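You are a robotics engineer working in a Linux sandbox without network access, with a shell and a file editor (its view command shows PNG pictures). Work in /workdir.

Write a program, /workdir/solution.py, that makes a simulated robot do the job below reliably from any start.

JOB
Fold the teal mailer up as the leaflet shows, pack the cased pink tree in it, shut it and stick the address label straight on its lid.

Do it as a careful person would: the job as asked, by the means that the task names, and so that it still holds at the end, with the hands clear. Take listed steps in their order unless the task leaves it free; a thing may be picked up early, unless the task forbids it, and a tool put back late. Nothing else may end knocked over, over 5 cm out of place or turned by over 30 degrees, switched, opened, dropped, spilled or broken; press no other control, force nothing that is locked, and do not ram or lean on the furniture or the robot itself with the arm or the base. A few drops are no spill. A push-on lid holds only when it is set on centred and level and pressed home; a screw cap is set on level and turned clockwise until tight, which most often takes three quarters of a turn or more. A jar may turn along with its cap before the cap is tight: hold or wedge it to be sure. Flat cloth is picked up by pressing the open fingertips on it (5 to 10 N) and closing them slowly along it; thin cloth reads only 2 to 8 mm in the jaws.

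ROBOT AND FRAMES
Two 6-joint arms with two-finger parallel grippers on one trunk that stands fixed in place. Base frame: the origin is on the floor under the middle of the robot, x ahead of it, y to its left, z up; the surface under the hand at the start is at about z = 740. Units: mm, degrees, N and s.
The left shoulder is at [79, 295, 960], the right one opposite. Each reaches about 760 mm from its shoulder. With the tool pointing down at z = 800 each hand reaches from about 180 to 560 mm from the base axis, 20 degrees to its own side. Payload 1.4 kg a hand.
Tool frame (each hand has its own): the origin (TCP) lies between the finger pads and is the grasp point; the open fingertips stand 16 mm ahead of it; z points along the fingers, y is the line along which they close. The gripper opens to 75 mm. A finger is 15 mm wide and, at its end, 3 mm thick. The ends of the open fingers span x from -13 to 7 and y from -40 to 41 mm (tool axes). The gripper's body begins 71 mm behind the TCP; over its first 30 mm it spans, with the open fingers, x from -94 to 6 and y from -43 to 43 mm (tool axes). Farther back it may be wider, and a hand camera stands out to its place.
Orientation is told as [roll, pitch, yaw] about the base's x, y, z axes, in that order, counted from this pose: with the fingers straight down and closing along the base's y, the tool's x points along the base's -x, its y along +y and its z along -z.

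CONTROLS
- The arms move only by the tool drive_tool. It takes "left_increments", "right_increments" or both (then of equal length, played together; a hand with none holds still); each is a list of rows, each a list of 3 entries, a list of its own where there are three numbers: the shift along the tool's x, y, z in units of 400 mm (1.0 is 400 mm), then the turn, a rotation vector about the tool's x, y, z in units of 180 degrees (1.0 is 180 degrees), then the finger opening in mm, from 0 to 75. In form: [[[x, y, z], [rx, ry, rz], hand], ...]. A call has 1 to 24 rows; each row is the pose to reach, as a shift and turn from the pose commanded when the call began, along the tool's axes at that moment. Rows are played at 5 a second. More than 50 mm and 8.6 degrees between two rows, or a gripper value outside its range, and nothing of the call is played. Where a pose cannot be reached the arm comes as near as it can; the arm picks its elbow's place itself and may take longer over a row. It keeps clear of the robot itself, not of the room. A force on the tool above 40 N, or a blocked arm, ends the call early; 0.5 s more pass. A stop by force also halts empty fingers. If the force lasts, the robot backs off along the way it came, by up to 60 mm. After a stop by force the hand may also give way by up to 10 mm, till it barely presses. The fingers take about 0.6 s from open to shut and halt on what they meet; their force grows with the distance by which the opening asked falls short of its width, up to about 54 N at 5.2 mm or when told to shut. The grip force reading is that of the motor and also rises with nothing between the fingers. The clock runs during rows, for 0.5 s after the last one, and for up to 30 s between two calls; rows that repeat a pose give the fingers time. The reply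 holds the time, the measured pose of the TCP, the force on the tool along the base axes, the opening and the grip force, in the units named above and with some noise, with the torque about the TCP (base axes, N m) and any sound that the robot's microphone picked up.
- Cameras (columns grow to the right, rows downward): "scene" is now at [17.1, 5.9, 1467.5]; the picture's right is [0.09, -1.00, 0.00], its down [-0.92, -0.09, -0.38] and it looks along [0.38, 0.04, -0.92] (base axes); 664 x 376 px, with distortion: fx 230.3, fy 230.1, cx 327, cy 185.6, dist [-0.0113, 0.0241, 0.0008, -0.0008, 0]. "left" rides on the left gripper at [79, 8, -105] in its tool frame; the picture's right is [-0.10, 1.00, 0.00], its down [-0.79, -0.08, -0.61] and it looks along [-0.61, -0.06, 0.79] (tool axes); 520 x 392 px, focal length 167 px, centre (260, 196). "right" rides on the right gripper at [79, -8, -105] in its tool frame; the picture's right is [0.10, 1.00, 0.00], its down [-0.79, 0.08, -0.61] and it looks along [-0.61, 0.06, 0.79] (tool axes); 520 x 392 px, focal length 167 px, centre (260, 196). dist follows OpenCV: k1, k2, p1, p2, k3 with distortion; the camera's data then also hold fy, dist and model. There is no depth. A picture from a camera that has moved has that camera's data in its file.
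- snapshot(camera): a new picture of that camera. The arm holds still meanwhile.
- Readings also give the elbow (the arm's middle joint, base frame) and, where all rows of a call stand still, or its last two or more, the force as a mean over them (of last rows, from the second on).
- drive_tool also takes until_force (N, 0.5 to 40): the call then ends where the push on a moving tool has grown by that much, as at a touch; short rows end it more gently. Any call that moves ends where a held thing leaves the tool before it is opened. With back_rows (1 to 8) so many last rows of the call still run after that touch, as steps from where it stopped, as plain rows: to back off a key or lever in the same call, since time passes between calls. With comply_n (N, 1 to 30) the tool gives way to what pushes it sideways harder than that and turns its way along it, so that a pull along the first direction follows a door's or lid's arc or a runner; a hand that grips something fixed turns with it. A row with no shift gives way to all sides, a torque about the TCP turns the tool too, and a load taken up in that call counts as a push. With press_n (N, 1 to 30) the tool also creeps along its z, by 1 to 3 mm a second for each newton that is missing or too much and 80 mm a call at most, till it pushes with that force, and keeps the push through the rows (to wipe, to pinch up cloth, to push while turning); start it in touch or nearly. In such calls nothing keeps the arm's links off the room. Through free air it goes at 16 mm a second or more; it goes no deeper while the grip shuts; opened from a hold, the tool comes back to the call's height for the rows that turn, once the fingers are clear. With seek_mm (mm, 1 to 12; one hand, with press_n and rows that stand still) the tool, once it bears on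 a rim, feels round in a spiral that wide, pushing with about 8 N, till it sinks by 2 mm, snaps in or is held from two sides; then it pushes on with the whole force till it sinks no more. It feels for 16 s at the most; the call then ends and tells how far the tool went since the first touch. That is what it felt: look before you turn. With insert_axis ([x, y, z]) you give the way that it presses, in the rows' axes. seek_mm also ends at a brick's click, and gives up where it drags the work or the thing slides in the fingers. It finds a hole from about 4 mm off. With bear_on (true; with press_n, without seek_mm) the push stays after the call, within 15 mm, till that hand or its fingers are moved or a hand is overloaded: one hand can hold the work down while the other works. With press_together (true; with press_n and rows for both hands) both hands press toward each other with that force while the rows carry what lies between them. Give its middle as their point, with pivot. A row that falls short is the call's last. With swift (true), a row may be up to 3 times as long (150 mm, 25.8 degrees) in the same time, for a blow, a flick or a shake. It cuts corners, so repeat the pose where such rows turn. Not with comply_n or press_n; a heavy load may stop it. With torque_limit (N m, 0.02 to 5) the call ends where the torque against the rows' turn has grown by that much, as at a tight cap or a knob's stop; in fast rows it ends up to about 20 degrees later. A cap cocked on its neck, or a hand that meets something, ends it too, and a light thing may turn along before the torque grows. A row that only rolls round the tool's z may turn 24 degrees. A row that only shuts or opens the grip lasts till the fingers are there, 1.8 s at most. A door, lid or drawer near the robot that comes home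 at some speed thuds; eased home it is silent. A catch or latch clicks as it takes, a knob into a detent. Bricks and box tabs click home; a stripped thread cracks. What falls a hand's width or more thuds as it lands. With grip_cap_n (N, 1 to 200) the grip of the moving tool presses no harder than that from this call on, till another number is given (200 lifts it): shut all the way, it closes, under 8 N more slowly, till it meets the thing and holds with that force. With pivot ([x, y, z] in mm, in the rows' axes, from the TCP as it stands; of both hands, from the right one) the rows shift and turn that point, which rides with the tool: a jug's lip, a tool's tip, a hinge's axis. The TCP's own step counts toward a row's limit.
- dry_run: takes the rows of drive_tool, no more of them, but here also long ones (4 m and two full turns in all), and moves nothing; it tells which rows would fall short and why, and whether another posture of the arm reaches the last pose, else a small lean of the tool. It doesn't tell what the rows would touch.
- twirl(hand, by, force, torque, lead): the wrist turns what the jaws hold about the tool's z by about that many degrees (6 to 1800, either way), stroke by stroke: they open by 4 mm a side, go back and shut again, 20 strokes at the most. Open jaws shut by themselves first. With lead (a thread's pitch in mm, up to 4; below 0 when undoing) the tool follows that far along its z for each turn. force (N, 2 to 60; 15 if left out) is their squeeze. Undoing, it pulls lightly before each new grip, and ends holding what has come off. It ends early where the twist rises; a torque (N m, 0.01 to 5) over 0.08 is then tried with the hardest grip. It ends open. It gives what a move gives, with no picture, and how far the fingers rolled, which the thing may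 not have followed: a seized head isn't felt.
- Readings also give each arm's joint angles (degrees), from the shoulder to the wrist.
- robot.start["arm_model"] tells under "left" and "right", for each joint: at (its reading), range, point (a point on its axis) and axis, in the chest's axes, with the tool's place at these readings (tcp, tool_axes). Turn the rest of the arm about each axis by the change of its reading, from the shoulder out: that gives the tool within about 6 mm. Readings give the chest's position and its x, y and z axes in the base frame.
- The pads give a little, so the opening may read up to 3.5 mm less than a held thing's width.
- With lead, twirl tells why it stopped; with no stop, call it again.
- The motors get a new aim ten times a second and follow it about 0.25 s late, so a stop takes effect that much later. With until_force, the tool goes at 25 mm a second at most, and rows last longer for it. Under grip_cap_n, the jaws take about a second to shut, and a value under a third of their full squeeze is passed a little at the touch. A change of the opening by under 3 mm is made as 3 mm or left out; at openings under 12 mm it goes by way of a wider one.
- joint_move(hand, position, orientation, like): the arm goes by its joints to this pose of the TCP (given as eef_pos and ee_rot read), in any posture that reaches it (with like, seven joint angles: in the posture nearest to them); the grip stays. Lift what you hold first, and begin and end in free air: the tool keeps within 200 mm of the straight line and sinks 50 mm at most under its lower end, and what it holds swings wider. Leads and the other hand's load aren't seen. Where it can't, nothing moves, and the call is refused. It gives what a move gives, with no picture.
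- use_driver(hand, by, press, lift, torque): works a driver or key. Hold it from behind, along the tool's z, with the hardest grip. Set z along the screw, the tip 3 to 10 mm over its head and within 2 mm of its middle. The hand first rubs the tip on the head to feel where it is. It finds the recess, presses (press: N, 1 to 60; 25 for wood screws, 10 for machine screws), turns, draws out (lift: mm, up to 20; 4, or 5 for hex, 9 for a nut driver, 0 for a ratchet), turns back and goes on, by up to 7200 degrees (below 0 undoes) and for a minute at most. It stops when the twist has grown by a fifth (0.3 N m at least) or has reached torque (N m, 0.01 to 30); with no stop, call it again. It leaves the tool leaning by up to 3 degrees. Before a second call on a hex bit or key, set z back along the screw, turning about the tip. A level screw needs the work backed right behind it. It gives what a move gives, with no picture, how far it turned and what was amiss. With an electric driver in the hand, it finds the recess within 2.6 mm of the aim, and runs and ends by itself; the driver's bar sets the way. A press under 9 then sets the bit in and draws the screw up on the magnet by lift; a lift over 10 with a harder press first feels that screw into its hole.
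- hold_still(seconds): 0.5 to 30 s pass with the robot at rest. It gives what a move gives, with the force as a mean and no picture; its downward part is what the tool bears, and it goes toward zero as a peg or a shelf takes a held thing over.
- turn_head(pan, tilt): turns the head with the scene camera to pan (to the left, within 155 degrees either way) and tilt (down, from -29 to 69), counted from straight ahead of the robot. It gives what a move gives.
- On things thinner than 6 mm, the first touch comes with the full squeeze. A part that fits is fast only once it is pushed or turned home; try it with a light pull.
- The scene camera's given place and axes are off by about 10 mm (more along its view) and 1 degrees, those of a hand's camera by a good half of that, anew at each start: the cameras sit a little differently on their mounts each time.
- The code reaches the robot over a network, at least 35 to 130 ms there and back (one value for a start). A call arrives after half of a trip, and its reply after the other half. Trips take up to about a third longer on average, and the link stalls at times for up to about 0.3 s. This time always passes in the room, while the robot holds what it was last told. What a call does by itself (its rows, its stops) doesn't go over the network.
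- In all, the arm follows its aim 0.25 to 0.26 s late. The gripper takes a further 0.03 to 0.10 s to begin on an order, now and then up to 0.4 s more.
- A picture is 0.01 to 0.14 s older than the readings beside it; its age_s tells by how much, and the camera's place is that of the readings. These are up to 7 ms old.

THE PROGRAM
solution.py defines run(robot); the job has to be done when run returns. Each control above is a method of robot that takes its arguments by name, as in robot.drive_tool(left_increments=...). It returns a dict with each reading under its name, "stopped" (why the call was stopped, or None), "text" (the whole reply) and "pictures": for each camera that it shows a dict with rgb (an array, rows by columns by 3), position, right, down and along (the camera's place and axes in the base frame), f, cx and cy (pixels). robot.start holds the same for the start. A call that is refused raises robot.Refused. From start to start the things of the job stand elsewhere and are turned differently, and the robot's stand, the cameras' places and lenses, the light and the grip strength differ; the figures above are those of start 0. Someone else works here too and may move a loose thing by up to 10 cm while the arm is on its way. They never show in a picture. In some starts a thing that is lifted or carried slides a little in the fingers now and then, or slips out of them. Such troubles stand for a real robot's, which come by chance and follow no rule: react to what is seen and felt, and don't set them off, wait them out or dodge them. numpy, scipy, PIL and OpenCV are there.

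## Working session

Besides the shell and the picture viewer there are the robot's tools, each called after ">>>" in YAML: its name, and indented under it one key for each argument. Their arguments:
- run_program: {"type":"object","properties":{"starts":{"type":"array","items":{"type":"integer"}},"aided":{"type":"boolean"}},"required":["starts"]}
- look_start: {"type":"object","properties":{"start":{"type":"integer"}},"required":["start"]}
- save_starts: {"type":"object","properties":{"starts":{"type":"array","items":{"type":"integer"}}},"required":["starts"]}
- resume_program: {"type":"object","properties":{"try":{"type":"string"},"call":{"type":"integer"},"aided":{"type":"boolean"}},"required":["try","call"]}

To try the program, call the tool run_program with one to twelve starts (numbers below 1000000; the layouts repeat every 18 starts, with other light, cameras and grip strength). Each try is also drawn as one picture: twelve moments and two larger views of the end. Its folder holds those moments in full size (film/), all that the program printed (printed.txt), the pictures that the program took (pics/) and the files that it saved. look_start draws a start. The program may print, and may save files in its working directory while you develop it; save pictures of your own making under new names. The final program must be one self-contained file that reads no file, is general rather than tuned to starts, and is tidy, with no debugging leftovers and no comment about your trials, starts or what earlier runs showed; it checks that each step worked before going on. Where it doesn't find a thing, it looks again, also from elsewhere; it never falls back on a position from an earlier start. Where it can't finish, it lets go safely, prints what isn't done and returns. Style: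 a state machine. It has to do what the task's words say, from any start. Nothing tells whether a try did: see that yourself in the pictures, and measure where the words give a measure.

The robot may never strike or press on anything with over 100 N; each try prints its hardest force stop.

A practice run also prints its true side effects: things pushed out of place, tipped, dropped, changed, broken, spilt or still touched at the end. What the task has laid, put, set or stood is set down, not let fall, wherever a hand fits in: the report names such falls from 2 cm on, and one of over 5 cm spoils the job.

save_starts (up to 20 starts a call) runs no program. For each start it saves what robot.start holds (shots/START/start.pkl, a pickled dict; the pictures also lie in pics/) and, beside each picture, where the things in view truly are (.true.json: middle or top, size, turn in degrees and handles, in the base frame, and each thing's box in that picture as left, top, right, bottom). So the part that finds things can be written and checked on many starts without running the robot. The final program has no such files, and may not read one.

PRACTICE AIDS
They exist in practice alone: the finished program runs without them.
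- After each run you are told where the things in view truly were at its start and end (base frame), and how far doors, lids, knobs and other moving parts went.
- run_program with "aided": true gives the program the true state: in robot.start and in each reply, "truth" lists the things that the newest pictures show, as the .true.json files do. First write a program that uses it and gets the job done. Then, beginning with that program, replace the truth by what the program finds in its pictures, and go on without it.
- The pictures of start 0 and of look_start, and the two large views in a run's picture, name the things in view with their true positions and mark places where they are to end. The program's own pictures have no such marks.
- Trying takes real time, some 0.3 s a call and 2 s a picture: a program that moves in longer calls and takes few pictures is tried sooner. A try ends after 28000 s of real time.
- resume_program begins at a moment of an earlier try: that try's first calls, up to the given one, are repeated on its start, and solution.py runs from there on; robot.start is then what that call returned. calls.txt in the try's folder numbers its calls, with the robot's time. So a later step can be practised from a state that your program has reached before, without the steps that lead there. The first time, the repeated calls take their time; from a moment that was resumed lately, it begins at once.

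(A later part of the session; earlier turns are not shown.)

```bash
cd /workdir; cat src/d_belief.py src/e_body.py
```

```text
from c_sight import *

# ---------------------------------------------------------------------------
# What is believed about the arms, the cameras and the mailer: one Kalman filter
# ---------------------------------------------------------------------------

PLATE = np.array([(1, 0, 0, -165), (-1, 0, 0, -80), (0, 1, 0, -410), (0, -1, 0, -410), (0, 0, 1, -852),
                  (0, 0, -1, 785)], float)   # the plate that carries both arms


class Belief:
    JOINTS = {'left': slice(0, 6), 'right': slice(6, 12)}
    SEAT = {'left': slice(12, 18), 'right': slice(18, 24)}
    STAND, SCENE, BOX, FOLDS = slice(24, 30), slice(30, 36), slice(36, 42), slice(42, 42 + len(PANELS))

    def __init__(self):
        sigma = np.r_[2 * [1.5, 1.5, 1.5, 2, 2, 2], 2 * [1.5, 1.5, 1.5, 0.3, 0.3, 0.3], 5, 5, 5, 0.5, 0.7, 0.5,
                      10, 10, 14, 1, 1, 1, 20, 20, 0.1, 0.03, 0.03, 4, np.full(len(PANELS), 0.2)]
        self.x, self.P = np.zeros(len(sigma)), np.diag(sigma ** 2)
        self.x[self.STAND][4] = -0.6
        self.anchor, self.locked = on_table(0, 0, 0), np.arange(len(PANELS)) == INDEX['bottom']

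    def seat(self, hand, x):
        return nudge(x[..., self.STAND], (60, 0, 960)) @ nudge(x[..., self.SEAT[hand]], shoulder(hand))

    def links_at(self, hand, q, load, x=None):
        """The angles that the links truly have at the readings q."""
        x = self.x if x is None else x
        return q + x[..., self.JOINTS[hand]] - FLEX * (weight_torque(hand, q) + load)

    def tool(self, hand, q, load=0, x=None):
        x = self.x if x is None else x
        return self.seat(hand, x) @ forward(hand, self.links_at(hand, q, load, x))

    def joints(self, hand, M):
        """The readings at which the unloaded tool truly has the pose M."""
        q = inverse(hand, inv(self.seat(hand, self.x)) @ M) - self.x[self.JOINTS[hand]]
        return q + FLEX * weight_torque(hand, q)

    def balls(self, hand, q, gap, load=0):
        centres, radii = arm_balls(hand, self.links_at(hand, q, load), gap)
        return carry(self.seat(hand, self.x), centres), radii

    def scene(self, given, x=None):
        return given @ nudge((self.x if x is None else x)[..., self.SCENE])

    def box_at(self, x):
        return nudge(x[..., self.BOX], self.anchor[:3, 3]) @ self.anchor

    @property
    def box(self):
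        return self.box_at(self.x)

    @property
    def folds(self):
        return self.x[self.FOLDS]

    def fold(self, name):
        return self.folds[INDEX[name]]

    def reset(self, index, value, sigma):
        self.x[index], self.P[index, :], self.P[:, index] = value, 0, 0
        self.P[index, index] = np.square(sigma)

    def expect_fold(self, name, angle, sigma):
        self.reset(self.FOLDS.start + INDEX[name], angle, sigma)

    def lock_fold(self, name, angle, sigma=0.5):
        self.expect_fold(name, angle, sigma)
        self.locked[INDEX[name]] = True

    def doubt(self, scale=1.0):
        """Creases that have been bent creep unless they are locked, and the mailer is easily nudged."""
        bent = np.minimum(abs(self.folds), 50)
        bent[INDEX['lid']] = bent[INDEX['back']] / 2
        index = np.r_[self.BOX, self.FOLDS]
        self.P[index, index] += np.square(scale * np.r_[0.15, 0.15, 0, 0, 0, 0.1, (0.1 + bent / 35) * ~self.locked])

    def expect_box(self, pose=None, slide=0.0, turn=0.0, tilt=0.05):
        """The mailer may have moved on the table, to about this pose."""
        self.anchor = on_table(*spot(self.box if pose is None else pose))
        index = self.BOX.start + np.arange(6)
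        self.x[index] = 0
        self.P[index, index] += np.square([slide, slide, 0, 0, 0, turn])
        self.reset(index[2:5], 0, [0.1 + tilt, tilt, tilt])

    def fit(self, sights, balls):
        """Fit the mailer to pictures. A sight is a picture, its camera's pose as a function of the states,
        the doubt that is left in that pose, and which of the balls that hide things ride with the camera."""
        states = self.x + 1e-3 * np.vstack([0 * self.x, np.eye(len(self.x))])
        shots, H, noises = [], [np.eye(len(self.x))[self.FOLDS]], [np.full(len(PANELS), 0.2)]
        for view, camera_at, noise, riding in sights:
            cameras = inv(self.box_at(states)) @ camera_at(states)
            shots.append(Shot(view, cameras[0], apply(inv(self.box), balls[0]), balls[1], riding))
            moves, about = cameras[1:] @ inv(cameras[0]), shots[-1].about
            H.append(1e3 * np.c_[apply(moves, about) - about, rotvec(moves)].T)
            noises.append(noise)
        H = np.vstack(H)
        prior = H @ self.P @ H.T + np.diag(np.concatenate(noises) ** 2)
        fit, gain = Fit(shots, self.folds, prior), self.P @ H.T @ inv(prior)
        fit.x, fit.P = self.x + gain @ fit.change, self.P - gain @ (prior - fit.spread) @ gain.T
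        return fit
from contextlib import suppress
from copy import deepcopy
from functools import partial
from operator import attrgetter
from scipy.sparse import csgraph, csr_array
from scipy.spatial.distance import cdist
from dd_room import *

# ---------------------------------------------------------------------------
# Moving the arms to true poses, and looking
# ---------------------------------------------------------------------------

RAISED = np.array([-20, -5, 90, 75, 90, 0.0])   # joint angles of an arm that is high over the table


class Trouble(Exception):
    """A step has not gone as it should."""


class Slip(Trouble):
    """What a hand held has left it."""


class Stroke:
    """Poses for a tool to pass, with its opening and the force that its point `at` exerts at each."""

    def __init__(self, poses, gap=None, force=(0, 0, 0), at=None):
        self.poses, self.at = np.reshape(poses, (-1, 4, 4)), at
        self.gaps = None if gap is None else np.broadcast_to(gap, len(self.poses))
        self.forces = np.broadcast_to(force, (len(self.poses), 3))


class Arm:
    def __init__(self, hand, start):
        self.hand, self.gap, self.held = hand, 75.0, np.zeros((0, 4))
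        self.read(start)
        self.adopt()
        self.given_mount = inv(self.measured) @ View(start['pictures'][hand]).given
        self.mount = self.given_mount

    def read(self, reply):
        R = Rotation.from_euler('xyz', reply[f'{self.hand}_ee_rot'], degrees=True)
        self.measured = shift(reply[f'{self.hand}_eef_pos']) @ spin(R.as_rotvec(degrees=True)) @ DOWN
        self.q = inverse(self.hand, self.measured)
        self.opening = reply[f'{self.hand}_finger_gap']

    def adopt(self):
        """Take the measured pose as the commanded one."""
        self.command, self.goal = self.measured, self.q
        self.force, self.contact, self.lead = np.zeros(3), TIP, np.zeros(6)

    @property
    def load(self):
        """Torques of the motors beyond the arm's weight."""
        return STIFFNESS * np.radians(inverse(self.hand, self.command) - self.q)

    def lead_rows(self, goals):
        """How far each joint's command has to be ahead of it, against friction."""
        leads = []
        for step in np.diff(np.vstack([self.goal, goals]), axis=0):
            moving = abs(step) > 0.02
            self.lead = np.where(moving, np.clip(self.lead + 2 * step, -FRICTION, FRICTION), self.lead)
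            leads.append(self.lead)
        return np.array(leads)


def loaded(hand, q, contact, force):
    """The joint commands with which a point of the tool exerts a force while the arm stands at q."""
    torques = (levers(hand, q, apply(forward(hand, q), contact)) @ force[..., None])[..., 0]
    return q + torques * (FLEX + np.degrees(1 / STIFFNESS))


def ball_distance(points, centres, radii):
    flat = points.reshape(-1, 3)
    parts = np.array_split(flat, 1 + len(flat) * len(radii) // 10 ** 6)
    return np.concatenate([(cdist(part, centres) - radii).min(1) for part in parts]).reshape(points.shape[:-1])


def row_count(A, B, pace, turn):
    return int(np.ceil(max(norm(B[:3, 3] - A[:3, 3]) / pace, norm(rotvec(inv(A) @ B)) / turn, 1e-6)))


class Body:
    """The robot together with what is believed about it and the mailer."""

    def __init__(self, robot):
        self.robot, self.belief, self.room = robot, Belief(), None
        self.arms = {hand: Arm(hand, robot.start) for hand in SIDE}
        self.random, self.clicks = np.random.default_rng(0), 0

    def call(self, control, **arguments):
        try:
            reply = getattr(self.robot, control)(**arguments)
        except self.robot.Refused as refusal:
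            raise Trouble(f'{control} was refused: {refusal}')
        if 'time_s' in reply:
            for arm in self.arms.values():
                arm.read(reply)
        self.clicks += sum(line.count('click') for line in reply['text'].splitlines() if line.startswith('heard'))
        return reply

    def tool(self, hand):
        arm = self.arms[hand]
        return self.belief.tool(hand, arm.q, arm.load)

    def aim(self, hand):
        return self.belief.tool(hand, self.arms[hand].goal)

    def balls_at(self, hand, q, gap, load=0):
        """Balls that cover an arm and what it holds."""
        (centres, radii), held = self.belief.balls(hand, q, gap, load), self.arms[hand].held
        return np.concatenate([centres, carry(self.belief.tool(hand, q, load), held[:, :3])], -2), np.r_[radii, held[:, 3]]

    def balls(self, hand):
        arm = self.arms[hand]
        return self.balls_at(hand, arm.q, max(arm.opening, 0), arm.load)

    def wait(self, seconds):
        for part in np.diff(np.linspace(0, seconds, int(np.ceil(seconds / 30)) + 1)):
            self.call('hold_still', seconds=float(part))

    def play(self, tracks, rest=0, **options):
        """Play rows of (joint goals, openings, forces) for one hand or both; returns the replies' text."""
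        commands, gaps = {}, {}
        for hand, (goals, openings, forces) in tracks.items():
            arm = self.arms[hand]
            q = loaded(hand, goals, arm.contact, forces) + arm.lead_rows(goals)
            commands[hand] = np.concatenate([[arm.command], forward(hand, np.clip(q, Q_MIN + 1, Q_MAX - 1))])
            gaps[hand] = np.clip(openings, 0, 75)
            arm.goal, arm.gap, arm.force = goals[-1], gaps[hand][-1], forces[-1]
        rows = []
        for i in range(len(goals)):
            count = max(row_count(C[i], C[i + 1], 48, 8.4) for C in commands.values())
            rows += [{hand: (blend(C[i], C[i + 1], (k + 1) / count), gaps[hand][i]) for hand, C in commands.items()}
                     for k in range(count)]
        rows += rest * rows[-1:]
        text = ''
        for first in range(0, len(rows), 24):
            chunk = rows[first:first + 24]
            for hand in tracks:
                steps = inv(self.arms[hand].command) @ np.array([row[hand][0] for row in chunk])
                options[f'{hand}_increments'] = [
                    [(step[:3, 3] / 400).tolist(), (rotvec(step) / 180).tolist(), float(row[hand][1])]
                    for step, row in zip(steps, chunk)]
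            reply = self.call('drive_tool', **options)
            text += reply['text']
            if reply['stopped'] or 'out of reach' in reply['text']:
                for hand in tracks:
                    self.arms[hand].adopt()
                reason = reply['stopped'] or 'out of reach'
                raise (Slip if 'left the tool' in reason else Trouble)(f'a move ended early: {reason}')
            for hand in tracks:
                self.arms[hand].command = chunk[-1][hand][0]
        return text

    def move(self, strokes, pace=20, turn=5, rest=0, **options):
        """Move the tools along straight lines through the poses of their strokes."""
        keys = {}
        for hand, stroke in strokes.items():
            arm = self.arms[hand]
            arm.contact = arm.contact if stroke.at is None else stroke.at
            gaps = np.full(len(stroke.poses), arm.gap) if stroke.gaps is None else stroke.gaps
            keys[hand] = (np.concatenate([[self.aim(hand)], stroke.poses]), np.r_[arm.gap, gaps],
                          np.vstack([arm.force, stroke.forces]))
        parts = {hand: [] for hand in keys}
        for i in range(len(stroke.poses)):
            count = max(max(row_count(poses[i], poses[i + 1], pace, turn), int(norm(forces[i + 1] - forces[i]) / 5))
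                        for poses, _, forces in keys.values())
            t = np.arange(1, count + 1) / count
            for hand, (poses, gaps, forces) in keys.items():
                goals = self.belief.joints(hand, blend(poses[i], poses[i + 1], t))
                if joint_margin(goals).min() < -6:
                    raise Trouble(f'the {hand} hand cannot follow its path')
                parts[hand].append((goals, gaps[i] + t * (gaps[i + 1] - gaps[i]),
                                    forces[i] + t[:, None] * (forces[i + 1] - forces[i])))
        return self.play({hand: [np.concatenate(p) for p in zip(*parts[hand])] for hand in parts}, rest, **options)

    def go(self, hand, poses, gap=None, force=(0, 0, 0), at=None, sliding=False, **options):
        """Move one tool. Where card is meant to be sliding in the fingers, a stop for that is passed over."""
        stroke = Stroke(poses, gap, force, at)
        for _ in range(4 * sliding):
            with suppress(Slip):
                return self.move({hand: stroke}, **options)
            stroke = Stroke(stroke.poses[-1], None if gap is None else stroke.gaps[-1], stroke.forces[-1])
        return self.move({hand: stroke}, **options)

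    def grip(self, hand, gap, rest=3, **options):
        arm = self.arms[hand]
        return self.play({hand: (arm.goal[None], np.array([gap]), arm.force[None])}, rest, **options)

    def settle(self, hand, pose=None, within=0.8):
        """In free air, trim the command until the fingertips are where they should be."""
        arm = self.arms[hand]
        if pose is not None:
            self.go(hand, pose, rest=1)
        for _ in range(4):
            if norm(apply(arm.measured, TIP) - apply(forward(hand, arm.goal), TIP)) < within:
                return
            miss = arm.goal - arm.q
            arm.lead = np.clip(arm.lead + miss + 0.5 * FRICTION * np.sign(miss) * (abs(miss) > 0.08), -1.2, 1.2)
            self.grip(hand, arm.gap, rest=1)

    def distances(self, centres, others):
        """Distances of points from the things on the table, the table, the plate and the other arm's balls."""
        table = centres[..., 2] - TABLE
        things = self.room.obstacles(centres) if self.room else table
        return things, table, beyond(PLATE, centres), ball_distance(centres, *others) - 10

    def clearance(self, hand, q, gap):
        """Distances of an arm at the readings q from the mailer, and those other distances."""
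        centres, radii = self.balls_at(hand, q, gap)
        card = card_distance(self.belief.box @ folded(self.belief.folds), centres).min(0)
        return (np.stack([card, *self.distances(centres, self.balls(OTHER[hand]))], -2) - radii).min(-1)

    def free_way(self, hand, start, end, gap):
        """Joint angles that lead through free air from one posture to another, by a road map whose roads are
        checked as they are needed. Near its ends the way may be about as tight as they are."""
        ends = np.array([start, end])
        tight, tools = np.minimum(self.clearance(hand, ends, gap), 25), self.belief.tool(hand, ends)
        marks = np.array([TIP, WRIST_CENTRE])

        def lack(q):
            if not len(q):
                return np.zeros(0)
            away = norm(carry(self.belief.tool(hand, q), marks)[:, None] - carry(tools, marks)).mean(-1)
            needed = np.minimum((tight + away[..., None] / 8).min(1) - 3, 22)
            return np.maximum((needed - self.clearance(hand, q, gap)).max(1), -joint_margin(q))

        def road(a, b):
            return np.linspace(a, b, int(abs(b - a).max() / 1.5) + 2)[1:]

        if lack(road(start, end)).max() <= 0:
            return road(start, end)
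        height, lean = grid((15, 40, 90, 150), (0, 0.5, 1)).T[..., None]
        above = shift(0, 0, (1 - lean) * height) @ tools @ shift(0, 0, -lean * height)
        share = np.array([0.15, 0.3, 0.6, 1])[:, None, None]
        nodes = np.vstack([ends, *self.belief.joints(hand, above), *(ends + share * (RAISED - ends)),
                           *(ends + share * (RAISED - ends) * (0, 1, 1, 1, 0, 0))])
        for allowed in (0, 0, 0, 3, 6, 12):
            nodes = nodes[(lack(nodes) <= allowed) | (np.arange(len(nodes)) < 2)]
            nodes = nodes[np.r_[:min(len(nodes), 40), max(len(nodes) - 40, 40):len(nodes)]]
            lengths, checked = cdist(*2 * [nodes * (1, 1, 1, 0.6, 0.6, 0.4)]) ** 1.2 + 8, set()
            first, second = np.triu_indices(len(nodes), 1)
            for t in (0.5, 0.25, 0.75):
                free = lack(nodes[first] + t * (nodes[second] - nodes[first])) <= allowed
                lengths[first[~free], second[~free]] = lengths[second[~free], first[~free]] = 0
                first, second = first[free], second[free]
            for _ in range(100):
                before, chain = csgraph.dijkstra(lengths, indices=1, return_predecessors=True)[1], [0]
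                while chain[-1] not in (1, -9999):
                    chain.append(before[chain[-1]])
                if chain[-1] != 1:
                    break
                for a, b in zip(chain, chain[1:]):
                    if (a, b) not in checked and lack(road(nodes[a], nodes[b])).max() > allowed:
                        lengths[a, b] = lengths[b, a] = 0
                        break
                    checked.add((a, b))
                else:
                    return np.vstack([road(nodes[a], nodes[b]) for a, b in zip(chain, chain[1:])])
            seeds = ends[self.random.integers(2, size=80)]
            seeds += self.random.random((80, 1)) ** 2 * (nodes[self.random.integers(len(nodes), size=80)] - seeds)
            steps = self.random.normal((0, -0.4, -0.4, 0, 0, 0), 1, seeds.shape) * self.random.uniform(2, 15, (80, 1))
            nodes = np.vstack([nodes, seeds + steps])
        raise Trouble(f'no free way for the {hand} hand')

    def travel(self, hand, pose, gap=None):
        """Take a hand through free air to a pose, slowly where it passes near things."""
        arm = self.arms[hand]
        gap = arm.gap if gap is None else gap
        start, end = arm.goal, self.belief.joints(hand, pose)
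        if joint_margin(end) < 0:
            raise Trouble(f'the {hand} hand cannot reach its place')
        if gap < arm.gap - 3:
            self.grip(hand, gap, rest=2)
        q = self.free_way(hand, start, end, arm.opening if len(arm.held) else arm.gap)
        tools = forward(hand, np.vstack([start, q]))
        haste = np.clip(self.clearance(hand, q, arm.gap)[:, :2].min(1) / 45, 0.3, 1)
        effort = np.cumsum(np.maximum(norm(np.diff(tools[:, :3, 3], axis=0)) / 36,
                                      norm(rotvec(inv(tools[:-1]) @ tools[1:])) / 8) / haste)
        marks = np.linspace(0, effort[-1], int(effort[-1]) + 2)[1:]
        q = vec(*[np.interp(marks, np.r_[0, effort], column) for column in np.vstack([start, q]).T])
        self.play({hand: (q, np.full(len(q), arm.gap), np.zeros((len(q), 3)))}, rest=1)
        if gap != arm.gap:
            self.grip(hand, gap, rest=2)

    def snapshot(self, camera):
        return View(self.call('snapshot', camera=camera)['pictures'][camera])

    def camera(self, name, view, x=None):
        """The true pose of the camera that took a picture just now."""
        if name == 'scene':
            return self.belief.scene(view.given, x)
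        arm = self.arms[name]
        return self.belief.tool(name, inverse(name, view.given @ inv(arm.given_mount)), arm.load, x) @ arm.mount

    def both_arms(self):
        return tuple(np.concatenate(part) for part in zip(*map(self.balls, SIDE)))

    def sight(self, name, view):
        riding = np.concatenate([np.full(len(self.balls(hand)[1]), hand == name) for hand in SIDE])
        return view, partial(self.camera, name, view), np.repeat((0.3, 0.03) if name == 'scene' else (0.7, 0.15), 3), riding

    def look(self, *cameras, guesses=(), views=None):
        """Learn from the pictures of these cameras if the mailer fits them. Each guess (crease angles by name)
        is tried too. A poor fit is tried again with more doubt, and a panel that is not seen is sought."""
        views = views or {name: self.snapshot(name) for name in cameras}
        sights, balls, belief = [self.sight(*item) for item in views.items()], self.both_arms(), self.belief
        belief.doubt()

        def attempt(guess, doubt=0, first=None, handicap=8):
            trial = deepcopy(belief)
            trial.doubt(doubt)
            trial.x = trial.x if first is None else first.copy()
            for crease, angle in guess.items():
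                trial.expect_fold(crease, angle, 7)
            for _ in range(3):
                fit = trial.fit(sights, balls)
                moved, trial.x = abs(fit.x - trial.x).max(), fit.x
                if moved < 3:
                    break
            fit.merit -= handicap
            return fit

        by_merit = attrgetter('merit')
        best = max([attempt({}, handicap=0), *map(attempt, guesses)], key=by_merit)
        for doubt in (6, 15, 40):
            if best.share < 0.72:
                best = max(best, attempt({}, doubt, handicap=20), key=by_merit)
        sought = belief.locked | (abs(belief.folds) < 2)
        while best.share > 0.35 and sought.sum() < len(PANELS) and (suspects := best.suspects(~sought)):
            sought[suspects[0]] = True
            angle = best.scan(suspects[0])
            if abs(angle - best.folds[suspects[0]]) > 5:
                best = max(best, attempt({PANELS[suspects[0]].name: angle}, 2, best.x, 14), key=by_merit)
        if best.good:
            belief.x, belief.P = best.x, best.P
        return best
```

```bash
cd /workdir; cat src/f_plan.py src/g_paths.py
```

```text
from copy import copy
from e_body import *

# ---------------------------------------------------------------------------
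# Choosing how a hand is turned. Paths are written for the mailer's left side, in its
# frame; for the right side they are mirrored.
# ---------------------------------------------------------------------------

MIRROR = {'left': np.eye(4), 'right': np.diag([1.0, -1.0, 1.0, 1.0])}
SAME_SIDE = {'left': np.arange(len(PANELS)),
             'right': np.array([INDEX[' '.join(OTHER.get(word, word) for word in p.name.split())] for p in PANELS])}
FINGER_DEPTH = np.tile(16 - FINGER_BALLS[:, 2], 2)
ROOM_NEEDED = np.r_[np.interp(FINGER_DEPTH, (3, 11, 22, 68), (-3, -1.5, 0, 4)), np.full(len(BODY_BALLS), 6),
                    np.full(sum(map(len, ARM_BALLS)), 12)]
LID_PANELS = [panel for panel, rides in zip(PANELS, RIDES_ON) if rides[INDEX['lid']]]
TIP_CORNERS = np.array([(x, y, 16.0) for x in (-8, 6) for y in (-1.7, 1.7)])
TURNS = np.array([posed((0, 0, 0), yaw, pitch, roll, at=np.zeros(3))
                  for yaw in range(-180, 180, 15) for pitch in range(-60, 61, 10) for roll in range(-60, 61, 10)
                  if np.hypot(pitch, roll) < 66])


def mirrored(side, poses):
    return MIRROR[side] @ poses @ MIRROR[side]


def pressing(newtons):
    return np.array([0.0, 0.0, -newtons])


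def creased(folds, **angles):
    folds = folds.copy()
    for name, angle in angles.items():
        folds[INDEX[name.replace('_', ' ')]] = angle
    return folds


def frame_of(name, folds):
    return folded(folds)[INDEX[name]]


def poking(point, direction, turns=TURNS):
    """Poses of a shut hand, turned every way, whose foremost corner touches a point."""
    corners = carry(turns, TIP_CORNERS)
    depth = corners @ direction
    weight = np.exp(depth - depth.max(-1, keepdims=True))
    middle = (corners * weight[..., None]).sum(-2) / weight.sum(-1, keepdims=True)
    return shift(point - middle - (depth.max(-1) - middle @ direction)[..., None] * direction) @ turns


def crowding(spare):
    return np.exp(-np.maximum(spare, -30) / 3)


class Path:
    """Stages of a move, each with the poses that the tool could take (its ways), its opening and the crease
    angles. After the first, the fingers may touch the panels named; at its last stage the hand also keeps clear of the card
    in the passing states.
    A snug path may come that much nearer to the card. A free path may change from one way to another.
    A hand that holds the mailer takes the share `lever` of the other's push."""

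    def __init__(self, stages, touching=(), free=False, bias=0.0, contact=TIP, press=0, passing=(), snug=0, lever=1):
        poses, gaps, folds = zip(*stages)
        self.poses = np.array(np.broadcast_arrays(*poses)).reshape(len(stages), -1, 4, 4)
        self.gaps, self.folds = np.array(gaps, float), np.array(folds)
        self.touching, self.free, self.contact = touching, free, contact
        self.press, self.presses = np.max(press), np.broadcast_to(press, len(stages))
        self.passing, self.lever, self.renew = passing, lever, None
        self.crease = np.ptp(self.folds, axis=0).argmax()
        self.slack, self.cost = np.full((2, *self.poses.shape[:2]), -99.0)
        needed = (RADII + ROOM_NEEDED)[:HAND_BALLS]
        for i, (poses, gap, folds) in enumerate(zip(self.poses, self.gaps, self.folds)):
            centres = hand_balls(poses, gap)
            ways = np.flatnonzero((centres[..., 2] - needed).min(1) > -3)
            centres = centres[ways]
            card = np.min([card_distance(folded(state), centres) for state in self.states(i)], 0) + snug
            card[[INDEX[name] for name in touching if i], :, :FINGERS] = 99
            spare = np.minimum(card.min(0), centres[..., 2])
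            self.slack[i, ways], self.cost[i, ways] = (spare - needed).min(1), crowding(spare - needed).sum(1)
        self.cost += bias
        if not free:
            self.slack[:] = self.slack.min(0)

    def part(self, stages):
        part = copy(self)
        for name in ('poses', 'gaps', 'folds', 'presses', 'slack', 'cost'):
            setattr(part, name, getattr(self, name)[stages].copy())
        return part

    def states(self, i):
        return [self.folds[i], *(self.passing if i == len(self.folds) - 1 else ())]

    def surroundings(self, body, hand, i, poses):
        """Joint angles, their margins, the arm's balls and their spare room, for a stage's poses in the room."""
        q, gap = body.belief.joints(hand, poses), self.gaps[i]
        margin = joint_margin(q) - 4
        reached = margin > -3
        centres = body.belief.balls(hand, q[reached], gap)[0]
        spare = np.minimum(body.room.obstacles(centres) - np.maximum(ROOM_NEEDED, 5),
                           beyond(PLATE, centres) - ROOM_NEEDED) - RADII
        if self.presses[i]:
            command = loaded(hand, q[reached], TIP, pressing(self.presses[i]))
            margin[reached] = np.minimum(margin[reached], joint_margin(command) - 3)
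            spare = np.minimum(spare, beyond(PLATE, arm_balls(hand, command, gap)[0]) - RADII - 6)
        return q, margin, reached, centres, spare

    def leeway(self, body, hand, side, boxes):
        """Roughly, how much room (up to 12) the joints and the surroundings leave for each of many poses of the mailer."""
        def room(i, which, ways):
            poses = boxes[which] @ mirrored(side, self.poses[i, ways])
            _, margin, reached, centres, spare = self.surroundings(body, hand, i, poses)
            wrist = carry(inv(boxes)[which[reached]], centres[:, -3:])
            card = card_distance(folded(self.folds[i][SAME_SIDE[side]]), wrist, LID_PANELS).min(0)
            spare[:, -3:] = np.minimum(spare[:, -3:], card - (RADII + ROOM_NEEDED)[-3:])
            margin[reached] = np.minimum(margin[reached], spare.min(-1, initial=99) / 2)
            return margin

        stages = np.unique(np.rint(np.r_[np.linspace(0, len(self.poses) - 1, 5), 1, self.presses.argmax(),
                                         self.folds.sum(1).argmax()]))
        limit = np.full(len(boxes), 12.0)
        for group in stages.astype(int).reshape((-1, 1) if self.free else (1, -1))[::-1]:
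            ways = np.flatnonzero(self.slack[group[0]] >= 0)
            ways, best = ways[::1 + len(ways) // 70], np.zeros(len(boxes))
            for batch in (ways[k::5] for k in range(5)):
                which, way = grid(np.flatnonzero(best < limit), batch).astype(int).T
                margin = limit[which]
                for i in group:
                    hopeful = margin > best[which]
                    which, way, margin = which[hopeful], way[hopeful], margin[hopeful]
                    if len(which):
                        margin = np.minimum(margin, room(i, which, way))
                np.maximum.at(best, which, margin)
            limit = best
        return limit


class Plan:
    """The best way along a path for a hand and a pose of the mailer; its slack is below 0 where it is too tight."""

    def __init__(self, body, hand, side, path, box, others):
        self.hand, self.side, self.path, self.belief, self.holder = hand, side, path, body.belief, None
        self.slack, self.cost, self.slacks = -99.0, 1e6, np.full(path.slack.shape[1], -99.0)
        slack, cost = np.full(path.slack.shape, -99.0), np.full(path.slack.shape, 1e6)
        q = np.zeros(slack.shape + (6,))
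        for i, box in enumerate(np.broadcast_to(box, (len(slack), 4, 4))):
            ways = np.flatnonzero((path.slack[i] > -3) & (path.free or slack[:i].min(0, initial=0) > -3))
            q[i, ways], margin, reached, centres, spare = path.surroundings(
                body, hand, i, box @ mirrored(side, path.poses[i, ways]))
            ways, margin = ways[reached], margin[reached]
            if not len(ways):
                return
            other = ball_distance(centres, *(others[i] if isinstance(others, list) else others))
            spare = np.minimum(spare, other - 10 - RADII - ROOM_NEEDED)
            for state in path.states(i):
                card = card_distance(box @ folded(state[SAME_SIDE[side]]), centres[:, HAND_BALLS:]).min(0)
                spare[:, HAND_BALLS:] = np.minimum(spare[:, HAND_BALLS:], card - (RADII + ROOM_NEEDED)[HAND_BALLS:])
            slack[i, ways] = np.minimum(np.minimum(spare.min(1), margin), path.slack[i, ways])
            cost[i, ways] = (path.cost[i, ways] + crowding(spare).sum(1) + crowding(spare.min(1) / 5)
                             + crowding(margin) + 3 * crowding(margin / 2.7) + 30 * (slack[i, ways] < 0))
        self.ways = self.smoothest(cost) if path.free else np.full(len(cost), cost.sum(0).argmin())
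        stages = np.arange(len(cost))
        self.local, self.q = mirrored(side, path.poses[stages, self.ways]), q[stages, self.ways]
        self.contact = apply(MIRROR[side], np.broadcast_to(path.contact, (cost.shape[1], 3))[self.ways[-1]])
        self.slack, self.cost, self.slacks = slack[stages, self.ways].min(), cost[stages, self.ways].mean(), slack.min(0)
        if norm(rotvec(inv(self.local[:-1]) @ self.local[1:])).max() > 45 and path.free:
            self.slack = -99.0

    def smoothest(self, cost):
        """The cheapest sequence of ways that turns little from stage to stage."""
        kept = np.argsort(cost, 1)[:, :500]
        turns = [self.path.poses[i, ways, :3, :3].reshape(-1, 9) for i, ways in enumerate(kept)]
        total, back = cost[0, kept[0]], []
        for i in range(1, len(cost)):
            angle = np.degrees(np.arccos(np.clip((turns[i] @ turns[i - 1].T - 1) / 2, -1, 1)))
            sums = total + (angle / 12) ** 2 + 1e3 * (angle > 27)
            back.append(sums.argmin(1))
            total = sums.min(1) + cost[i, kept[i]]
        choice = [total.argmin()]
        for link in back[::-1]:
            choice.append(link[choice[-1]])
        return kept[np.arange(len(cost)), choice[::-1]]

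    def refresh(self):
        """Keep the way, but follow the creases as they are now believed to stand."""
        if self.path.renew:
            path = self.path.renew(self.belief.folds[SAME_SIDE[self.side]])
            self.local = mirrored(self.side, path.poses[np.arange(len(self.ways)), self.ways])

    @property
    def poses(self):
        """The poses in the room, for the place where the mailer is now believed to be."""
        return self.belief.box @ self.local

    def balls(self):
        """The arm's balls at each stage."""
        return [self.belief.balls(self.hand, q, gap) for q, gap in zip(self.q, self.path.gaps)]
from f_plan import *

# ---------------------------------------------------------------------------
# The paths that fold the mailer
# ---------------------------------------------------------------------------

OVERBEND = 138.0   # card keeps about six tenths of a bend, so a wall bent this far stands nearly upright
PACKED = shift(0, 0, CARD) @ spin(0, 0, 90)   # the case in the mailer


def rest_angle(bend):
    """Where a crease comes to rest after a bend."""
    return max(0.64 * (bend - 10), 0)


def renewable(maker):
    """The path can be made again for other crease angles."""
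    def make(folds, *rest, **named):
        path = maker(folds, *rest, **named)
        path.renew = lambda folds: maker(folds, *rest, **named)
        return path
    return make


def finger_corner(side, gap):
    return HEEL + (0, side * 0.52 * gap, 0)


def choices(*options):
    return grid(*options).T


def pinch_path(folds, point, yaw, inner, width, run_up, crease, touching, pitch, stiff):
    """One finger presses `run_up` short of a point of a crease, the other takes the edge `width` beyond it.
    The hand rolls over and the edge rises with it, while the pressing finger slides into the crease; it must
    not get there first. `inner` is the side of the tool that the pressing finger is on. A stiff crease that
    is still flat wants the whole fingertip against the edge, so a small pitch."""
    def stage(roll, height, short, slack=0):
        gap = (width * cosd(rest) + short + slack - 3) / 1.04
        place = shift(np.add(point, (0, 0, height + 2.5 * sind(roll))))
        pose = place @ posed(apply(spin(0, 0, yaw), (0, inner * short, 0)), yaw, pitch,
                             -inner * roll, finger_corner(inner, gap))
        return pose, gap, creased(folds, **{crease: max(roll, 0) + rest})

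    rest = folds[INDEX[crease]]
    shorts = np.linspace(run_up - 1, 0, int((run_up - 1) / 3.2) + 1)
    start = np.linspace(-2.5, 19.5, 12)
    return Path([stage(-2.5, height, run_up, 7) for height in (40, 6, 0)]
                + [stage(roll, 0, shorts[i * len(shorts) // len(start)]) for i, roll in enumerate(start)]
                + [stage(roll, 0, 0, -4) for roll in np.linspace(21.5, 47, 4)],
                touching, bias=-pitch * (0.15 if stiff and rest < 4 else 0.01),
                contact=finger_corner(inner, width), press=16)


PITCHES = (-1, -5, -10, -17, -25, -35)


def front_pinch(folds):
    along, pitch = choices((-40, 30, 70), PITCHES)
    return pinch_path(folds, vec(-59, along, CARD), -90, 1, 57.6, 16, 'front',
                      ('bottom', 'front', 'left front ear', 'right front ear'), pitch, True)


def back_pinch(folds):
    """The outer finger stands in the notch between an ear and a wing."""
    return pinch_path(folds, (61.9, 105, CARD), -86, -1, 50.8, 14, 'back',
                      ('left outer', 'bottom', 'back', 'left back ear', 'left wing'), np.array(PITCHES), True)


def side_pinch(folds):
    return pinch_path(folds, (-10, 153, CARD), 0, -1, 55.5, 8, 'left inner', ('left outer', 'left top', 'left inner'),
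                      np.array(PITCHES), False)


@renewable
def front_roll(folds):
    """The hand takes the raised front wall and turns with it."""
    def stage(wall, depth, gap, lead=0, back_off=0):
        state = creased(folds, front=wall)
        hold = posed(vec(-59 - depth, along, CARD / 2), -90, pitch, 90 - lead) @ shift(0, 0, -back_off)
        return frame_of('front', state) @ hold, gap, state

    along, pitch = choices((-50, -25, 25, 50, 70), (5, -5, -15, -25, -35, -45))
    rest = folds[INDEX['front']]
    lead = np.clip(75 - rest, 0, 36)
    return Path([stage(rest, 44, 30, lead, 30), stage(rest, 44, 30, lead)]
                + [stage(a, 38, 3) for a in np.linspace(rest + lead, OVERBEND, 8)]
                + [stage(a, 38, 3) for a in np.linspace(OVERBEND, 86, 5)[1:]] + [stage(86, 38, 30, 0, 45)],
                ('front', 'left front ear', 'right front ear'), press=2)


@renewable
def back_roll(folds, last=OVERBEND):
    """The hand takes a wing and carries the lid round the back wall's crease, so that the lid stays straight."""
    pitch, bend = choices(np.arange(-15, -80, -5), (0, 12, 25))

    def stage(angle, back_off, gap):
        state = creased(folds, back=angle)
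        wing = nudge(vec(0, 0, 0, bend * np.clip((90 - angle) / 60, 0, 1), 0, 0), (0, 76.5, CARD / 2))
        hold = posed((186, 100, CARD / 2), -90, pitch, -90) @ shift(0, 0, -back_off)
        return frame_of('lid', state) @ wing @ hold, gap, state

    rest = folds[INDEX['back']]
    crease = apply(inv(stage(90, 0, 3)[0]), (59, 85, 59))
    return Path([stage(rest, 50, 36), stage(rest, 0, 36)]
                + [stage(a, 0, 3) for a in np.linspace(rest, last, 12)]
                + [stage(a, 0, 3) for a in np.linspace(last, 0.62 * last, 6)[1:]] + [stage(0.62 * last, 50, 36)],
                ('left wing', 'lid', 'tuck'), bias=bend / 10 + (OVERBEND - last) / 4, contact=crease)


def poke_path(folds, name, point, last, inset=0):
    """A fingertip pushes a panel round its crease, and may move in toward it by `inset`."""
    def stage(angle, away):
        state = creased(folds, **{name: angle})
        M = frame_of(name, state)
        return poking(apply(M, (point[0], point[1] - inset * min(angle / 60, 1), -away)), M[:3, 2]), 0, state

    rest = folds[INDEX[name]]
    angles = np.linspace(rest, last, int((last - rest) / 19) + 2)
    return Path([stage(rest, 14)] + [stage(a, 0) for a in angles], free=True)


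def ear_poke(folds, wall, last=138):
    """The push is low on the ear, where it hardly leans the wall."""
    return poke_path(folds, f'left {wall} ear', (75 if wall == 'back' else -75, 124), last)


def wall_poke(folds, wall, last=140, along=70):
    return poke_path(folds, wall, (104 if wall == 'back' else -104, along), last)


SIDE_PANELS = ('left outer', 'left top', 'left inner', 'left front ear', 'left back ear')


def top_roll(folds):
    """The side's narrow top bends only if it is clamped. One finger slides under the inner wall as far as the
    top's crease; the hand bends that crease over, and then raises the side."""
    along, pitch = choices((-45, -35, -25, -15), (-10, -16, -22, -28))

    def slide(y, z, gap):
        return posed(vec(along, y, z), 0, pitch, -58, finger_corner(1, gap)), gap, folds

    def clamp(outer, top, gap=3, back_off=0):
        state = creased(folds, left_outer=outer, left_top=top, left_inner=0)
        hold = posed(vec(along, 146.6 + back_off, CARD / 2), 0, pitch, -90, HEEL)
        return frame_of('left top', state) @ hold, gap, state

    return Path([slide(228, 16, 34), slide(212, 5, 34), slide(185, 4, 30), slide(162, 3.5, 16), slide(147, 3.5, 9)]
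                + [clamp(*angles) for angles in ((3, 29), (3, 50), (2, 72), (1, 95), (0, 115), (3, 93), (15, 76),
                                                 (30, 68), (45, 62), (58, 56), (32, 60))]
                + [clamp(32, 60, 24, 70)], SIDE_PANELS, snug=9)


@renewable
def side_close(folds):
    """The open hand straddles the side, leaning out, and its outer finger brings the outer wall upright.
    The inner finger then takes the inner wall round and down; leaning in, the hand seats the tabs."""
    along, pitch = choices((-5, -20, 10), (0, -10, -20, -30, -40))

    def stage(outer, lean=42, gap=75, depth=11, bend=None, clear=0):
        state = creased(folds, left_outer=outer, **({'left_top': 80, 'left_inner': bend} if bend else {}))
        slope = max(outer, 48)
        point = vec(along, 89.5 + 58 * cosd(outer) - depth * cosd(slope) + clear,
                    max(1.3 + 58 * sind(outer) - depth * sind(slope), 3))
        return posed(point, 0, pitch, -lean, finger_corner(1, gap)), gap, state

    rest = folds[INDEX['left outer']]
    start = stage(rest, clear=9)
    return Path([(start[0] @ shift(0, 0, -75), *start[1:]), start] + [stage(a) for a in np.linspace(rest, 90, 5)]
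                + [stage(90, *rest) for rest in ((42, 48), (20, 46, 12, 10), (0, 46, 14, 30), (0, 39, 27, 52),
                                                 (0, 29, 36, 70), (-8, 20, 38, 86, 4), (-8, 14, 38, 100, 4),
                                                 (8, 10, 34, 100), (0, 9, 26, 100), (-14, 9, 26, 100, 3),
                                                 (0, 24, -15, 100))],
                SIDE_PANELS, snug=4, contact=finger_corner(1, 48), press=15 * [0] + [16, 16, 0])


@renewable
def wing_hold(folds, passing):
    """The hand takes the lid across the crease of a flat wing, clear of the tuck flap's way."""
    along, flip, slant = choices((180, 192, 204), (1, -1), (30, 40, 50, 60, 70))
    take = frame_of('lid', folds) @ posed(vec(along, 64, CARD / 2), -90 * flip, -slant * flip, -90 * flip)
    return Path([(take @ shift(0, 0, -75), 34, folds), (take, 34, folds), (take, 3, folds)], ('lid', 'left wing'),
                bias=-along / 30, press=4, passing=passing, contact=PAD)


@renewable
def tuck_hold(folds, passing):
    """The hand takes the tuck flap, which keeps the lid from leaning."""
    along, flip, pitch = choices((-35, -15, 10), (1, -1), np.arange(-48, 49, 12))
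    clear, take = (frame_of('tuck', folds) @ posed(vec(x, along, CARD / 2), -90 * flip, pitch, -90 * flip)
                   for x in (305, 245))
    return Path([(clear, 30, folds), (take, 30, folds), (take, 3, folds)], ['tuck'],
                bias=along / 15 + abs(pitch) / 40, press=5, passing=passing, contact=PAD, lever=0.5)


def tuck_poke(folds, last=110):
    """The tuck flap is bent no more than needed: its spring against the front wall keeps the lid shut."""
    return poke_path(folds, 'tuck', (274, -20), last)


def wing_poke(folds, last=155):
    """A wing has to stand square by itself, or it catches on the side as the lid comes down."""
    return poke_path(folds, 'left wing', (180, 117), last, 5)


@renewable
def lid_close(folds):
    """One finger goes down behind the lid while the other draws the tuck flap in. Held so, the lid is turned
    until the flap is behind the front wall; the finger on the lid then presses it home."""
    along, flip, pitch = choices((-35, -10, 15), (1, -1), (-40, -28, -15, -3, 12))

    def stage(depth, gap, clear, lean, lid, tuck):
        state = creased(folds, lid=lid, tuck=tuck)
        pose = posed(vec(231.5 - depth, along, -clear), -90 * flip, pitch, -flip * (90 + lean), HEEL)
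        return frame_of('lid', state) @ pose @ shift(0, -0.52 * gap * flip, 0), gap, state

    def drawn(tuck, lid, clear=0, lean=20, reach=30):
        """The front fingertip is on the flap, `reach` from its crease."""
        across = CARD / 2 * (1 - cosd(tuck)) + reach * sind(tuck) + clear
        depth = across * sind(lean) / cosd(lean) - reach * cosd(tuck) - CARD / 2 * sind(tuck)
        return stage(depth, across / cosd(lean) / 1.04, clear, lean, lid, tuck)

    lid, tuck = folds[INDEX['lid']], folds[INDEX['tuck']]
    touch = drawn(tuck, lid, 4)
    return Path([(touch[0] @ shift(0, 0, -back), *touch[1:]) for back in (60, 10)]
                + [drawn(tuck + share * (110 - tuck), lid, clear) for share, clear in ((0.35, 4), (0.7, 3), (1, 0))]
                + [drawn(110, angle) for angle in np.linspace(lid, 69, 6)[1:]]
                + [stage(*rest) for rest in ((23, 44, 0, 42, 72, 100), (23, 62, 0, 70, 76, 99), (23, 64, 0, 84, 90, 90),
                                             (23, 64, 45, 84, 90, 90))],
                ('lid', 'tuck'), bias=abs(pitch) / 40 + abs(along) / 30, contact=PAD, snug=2, press=10)


def hold_path(folds, points, touching, press=15, lean=52, count=1, passing=()):
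    """The shut fingers come down on one of the points and stay there for `count` stages."""
    turns = TURNS[TURNS[:, 2, 2] < -cosd(lean)][::3]
    poses = np.concatenate([poking(np.array(point), np.array([0, 0, -1.0]), turns) for point in points])
    return Path([(shift(0, 0, 12) @ poses, 0, folds)] + count * [(poses, 0, folds)], touching, press=press,
                passing=passing)


@renewable
def handle_path(folds, count=2, press=0, passing=()):
    """The hand takes the raised front wall from above, and keeps it upright until `count` stages are over."""
    along, flip, pitch = choices((-50, -38, -26, 26, 38, 55), (1, -1), (-50, -42, -34, -24, -10, 5, 20, 35))
    upright = creased(folds, front=90)
    take, keep = (frame_of('front', state) @ posed(vec(-93, along, CARD / 2), -90 * flip, pitch, 90 * flip)
                  for state in (folds, upright))
    above = shift(52 * frame_of('front', folds)[:3, :3] @ (-1, 0, 0)) @ take
    return Path([(above, 26, folds), (take, 26, folds)] + (count - 1) * [(keep, 3, upright)],
                ['front'] + [ear for ear in ('left front ear', 'right front ear') if folds[INDEX[ear]] < 20],
                bias=abs(pitch + 10) / 40, press=press, passing=passing, contact=PAD)


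def moving(folds, passing):
    return RIDES_ON @ np.ptp(np.vstack([folds, passing]), axis=0) > 0


def front_hold(folds, passing):
    if folds[INDEX['front']] > 60 and not moving(folds, passing)[INDEX['front']]:
        return handle_path(folds, press=9, passing=passing)


def fingertip_hold(folds, passing):
    """A fingertip presses on a panel that lies flat; that does not keep the mailer from tipping."""
    points, moves = [(0, -50, CARD), (0, 50, CARD)], moving(folds, passing)
    for side, s in SIDE.items():
        if folds[INDEX[f'{side} outer']] < 8 and not moves[INDEX[f'{side} inner']]:
            points += [(-20, 115 * s, CARD), (20, 115 * s, CARD), (0, 135 * s, CARD)]
    touching = [p.name for p, m in zip(PANELS, moves) if not m and p.name.endswith(('bottom', 'outer', 'top'))]
    return hold_path(folds, points, touching, passing=passing)


def case_path(folds, origin, target):
    """The hand comes down on the tree's case, and sets it down elsewhere. Its pitch stays as it is;
    a roll that it needs for reach goes, since the case settles between the pads."""
    flip, pitch, roll, turn = choices((0, 180), np.arange(-40, 41, 10), (0, -12, 12, -24, 24), (0, 180))
    take = origin @ posed((0, 0, 25), flip, pitch, roll, at=PAD)
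    put = target @ posed((0, 0, 25), flip + turn, pitch, at=PAD)
    return Path([(take @ shift(0, 0, -70), 75, folds), (take, 75, folds), (put, 63, folds),
                 (shift(0, 0, 75) @ put, 63, folds)], bias=abs(pitch) / 20 + abs(roll) / 3)
```

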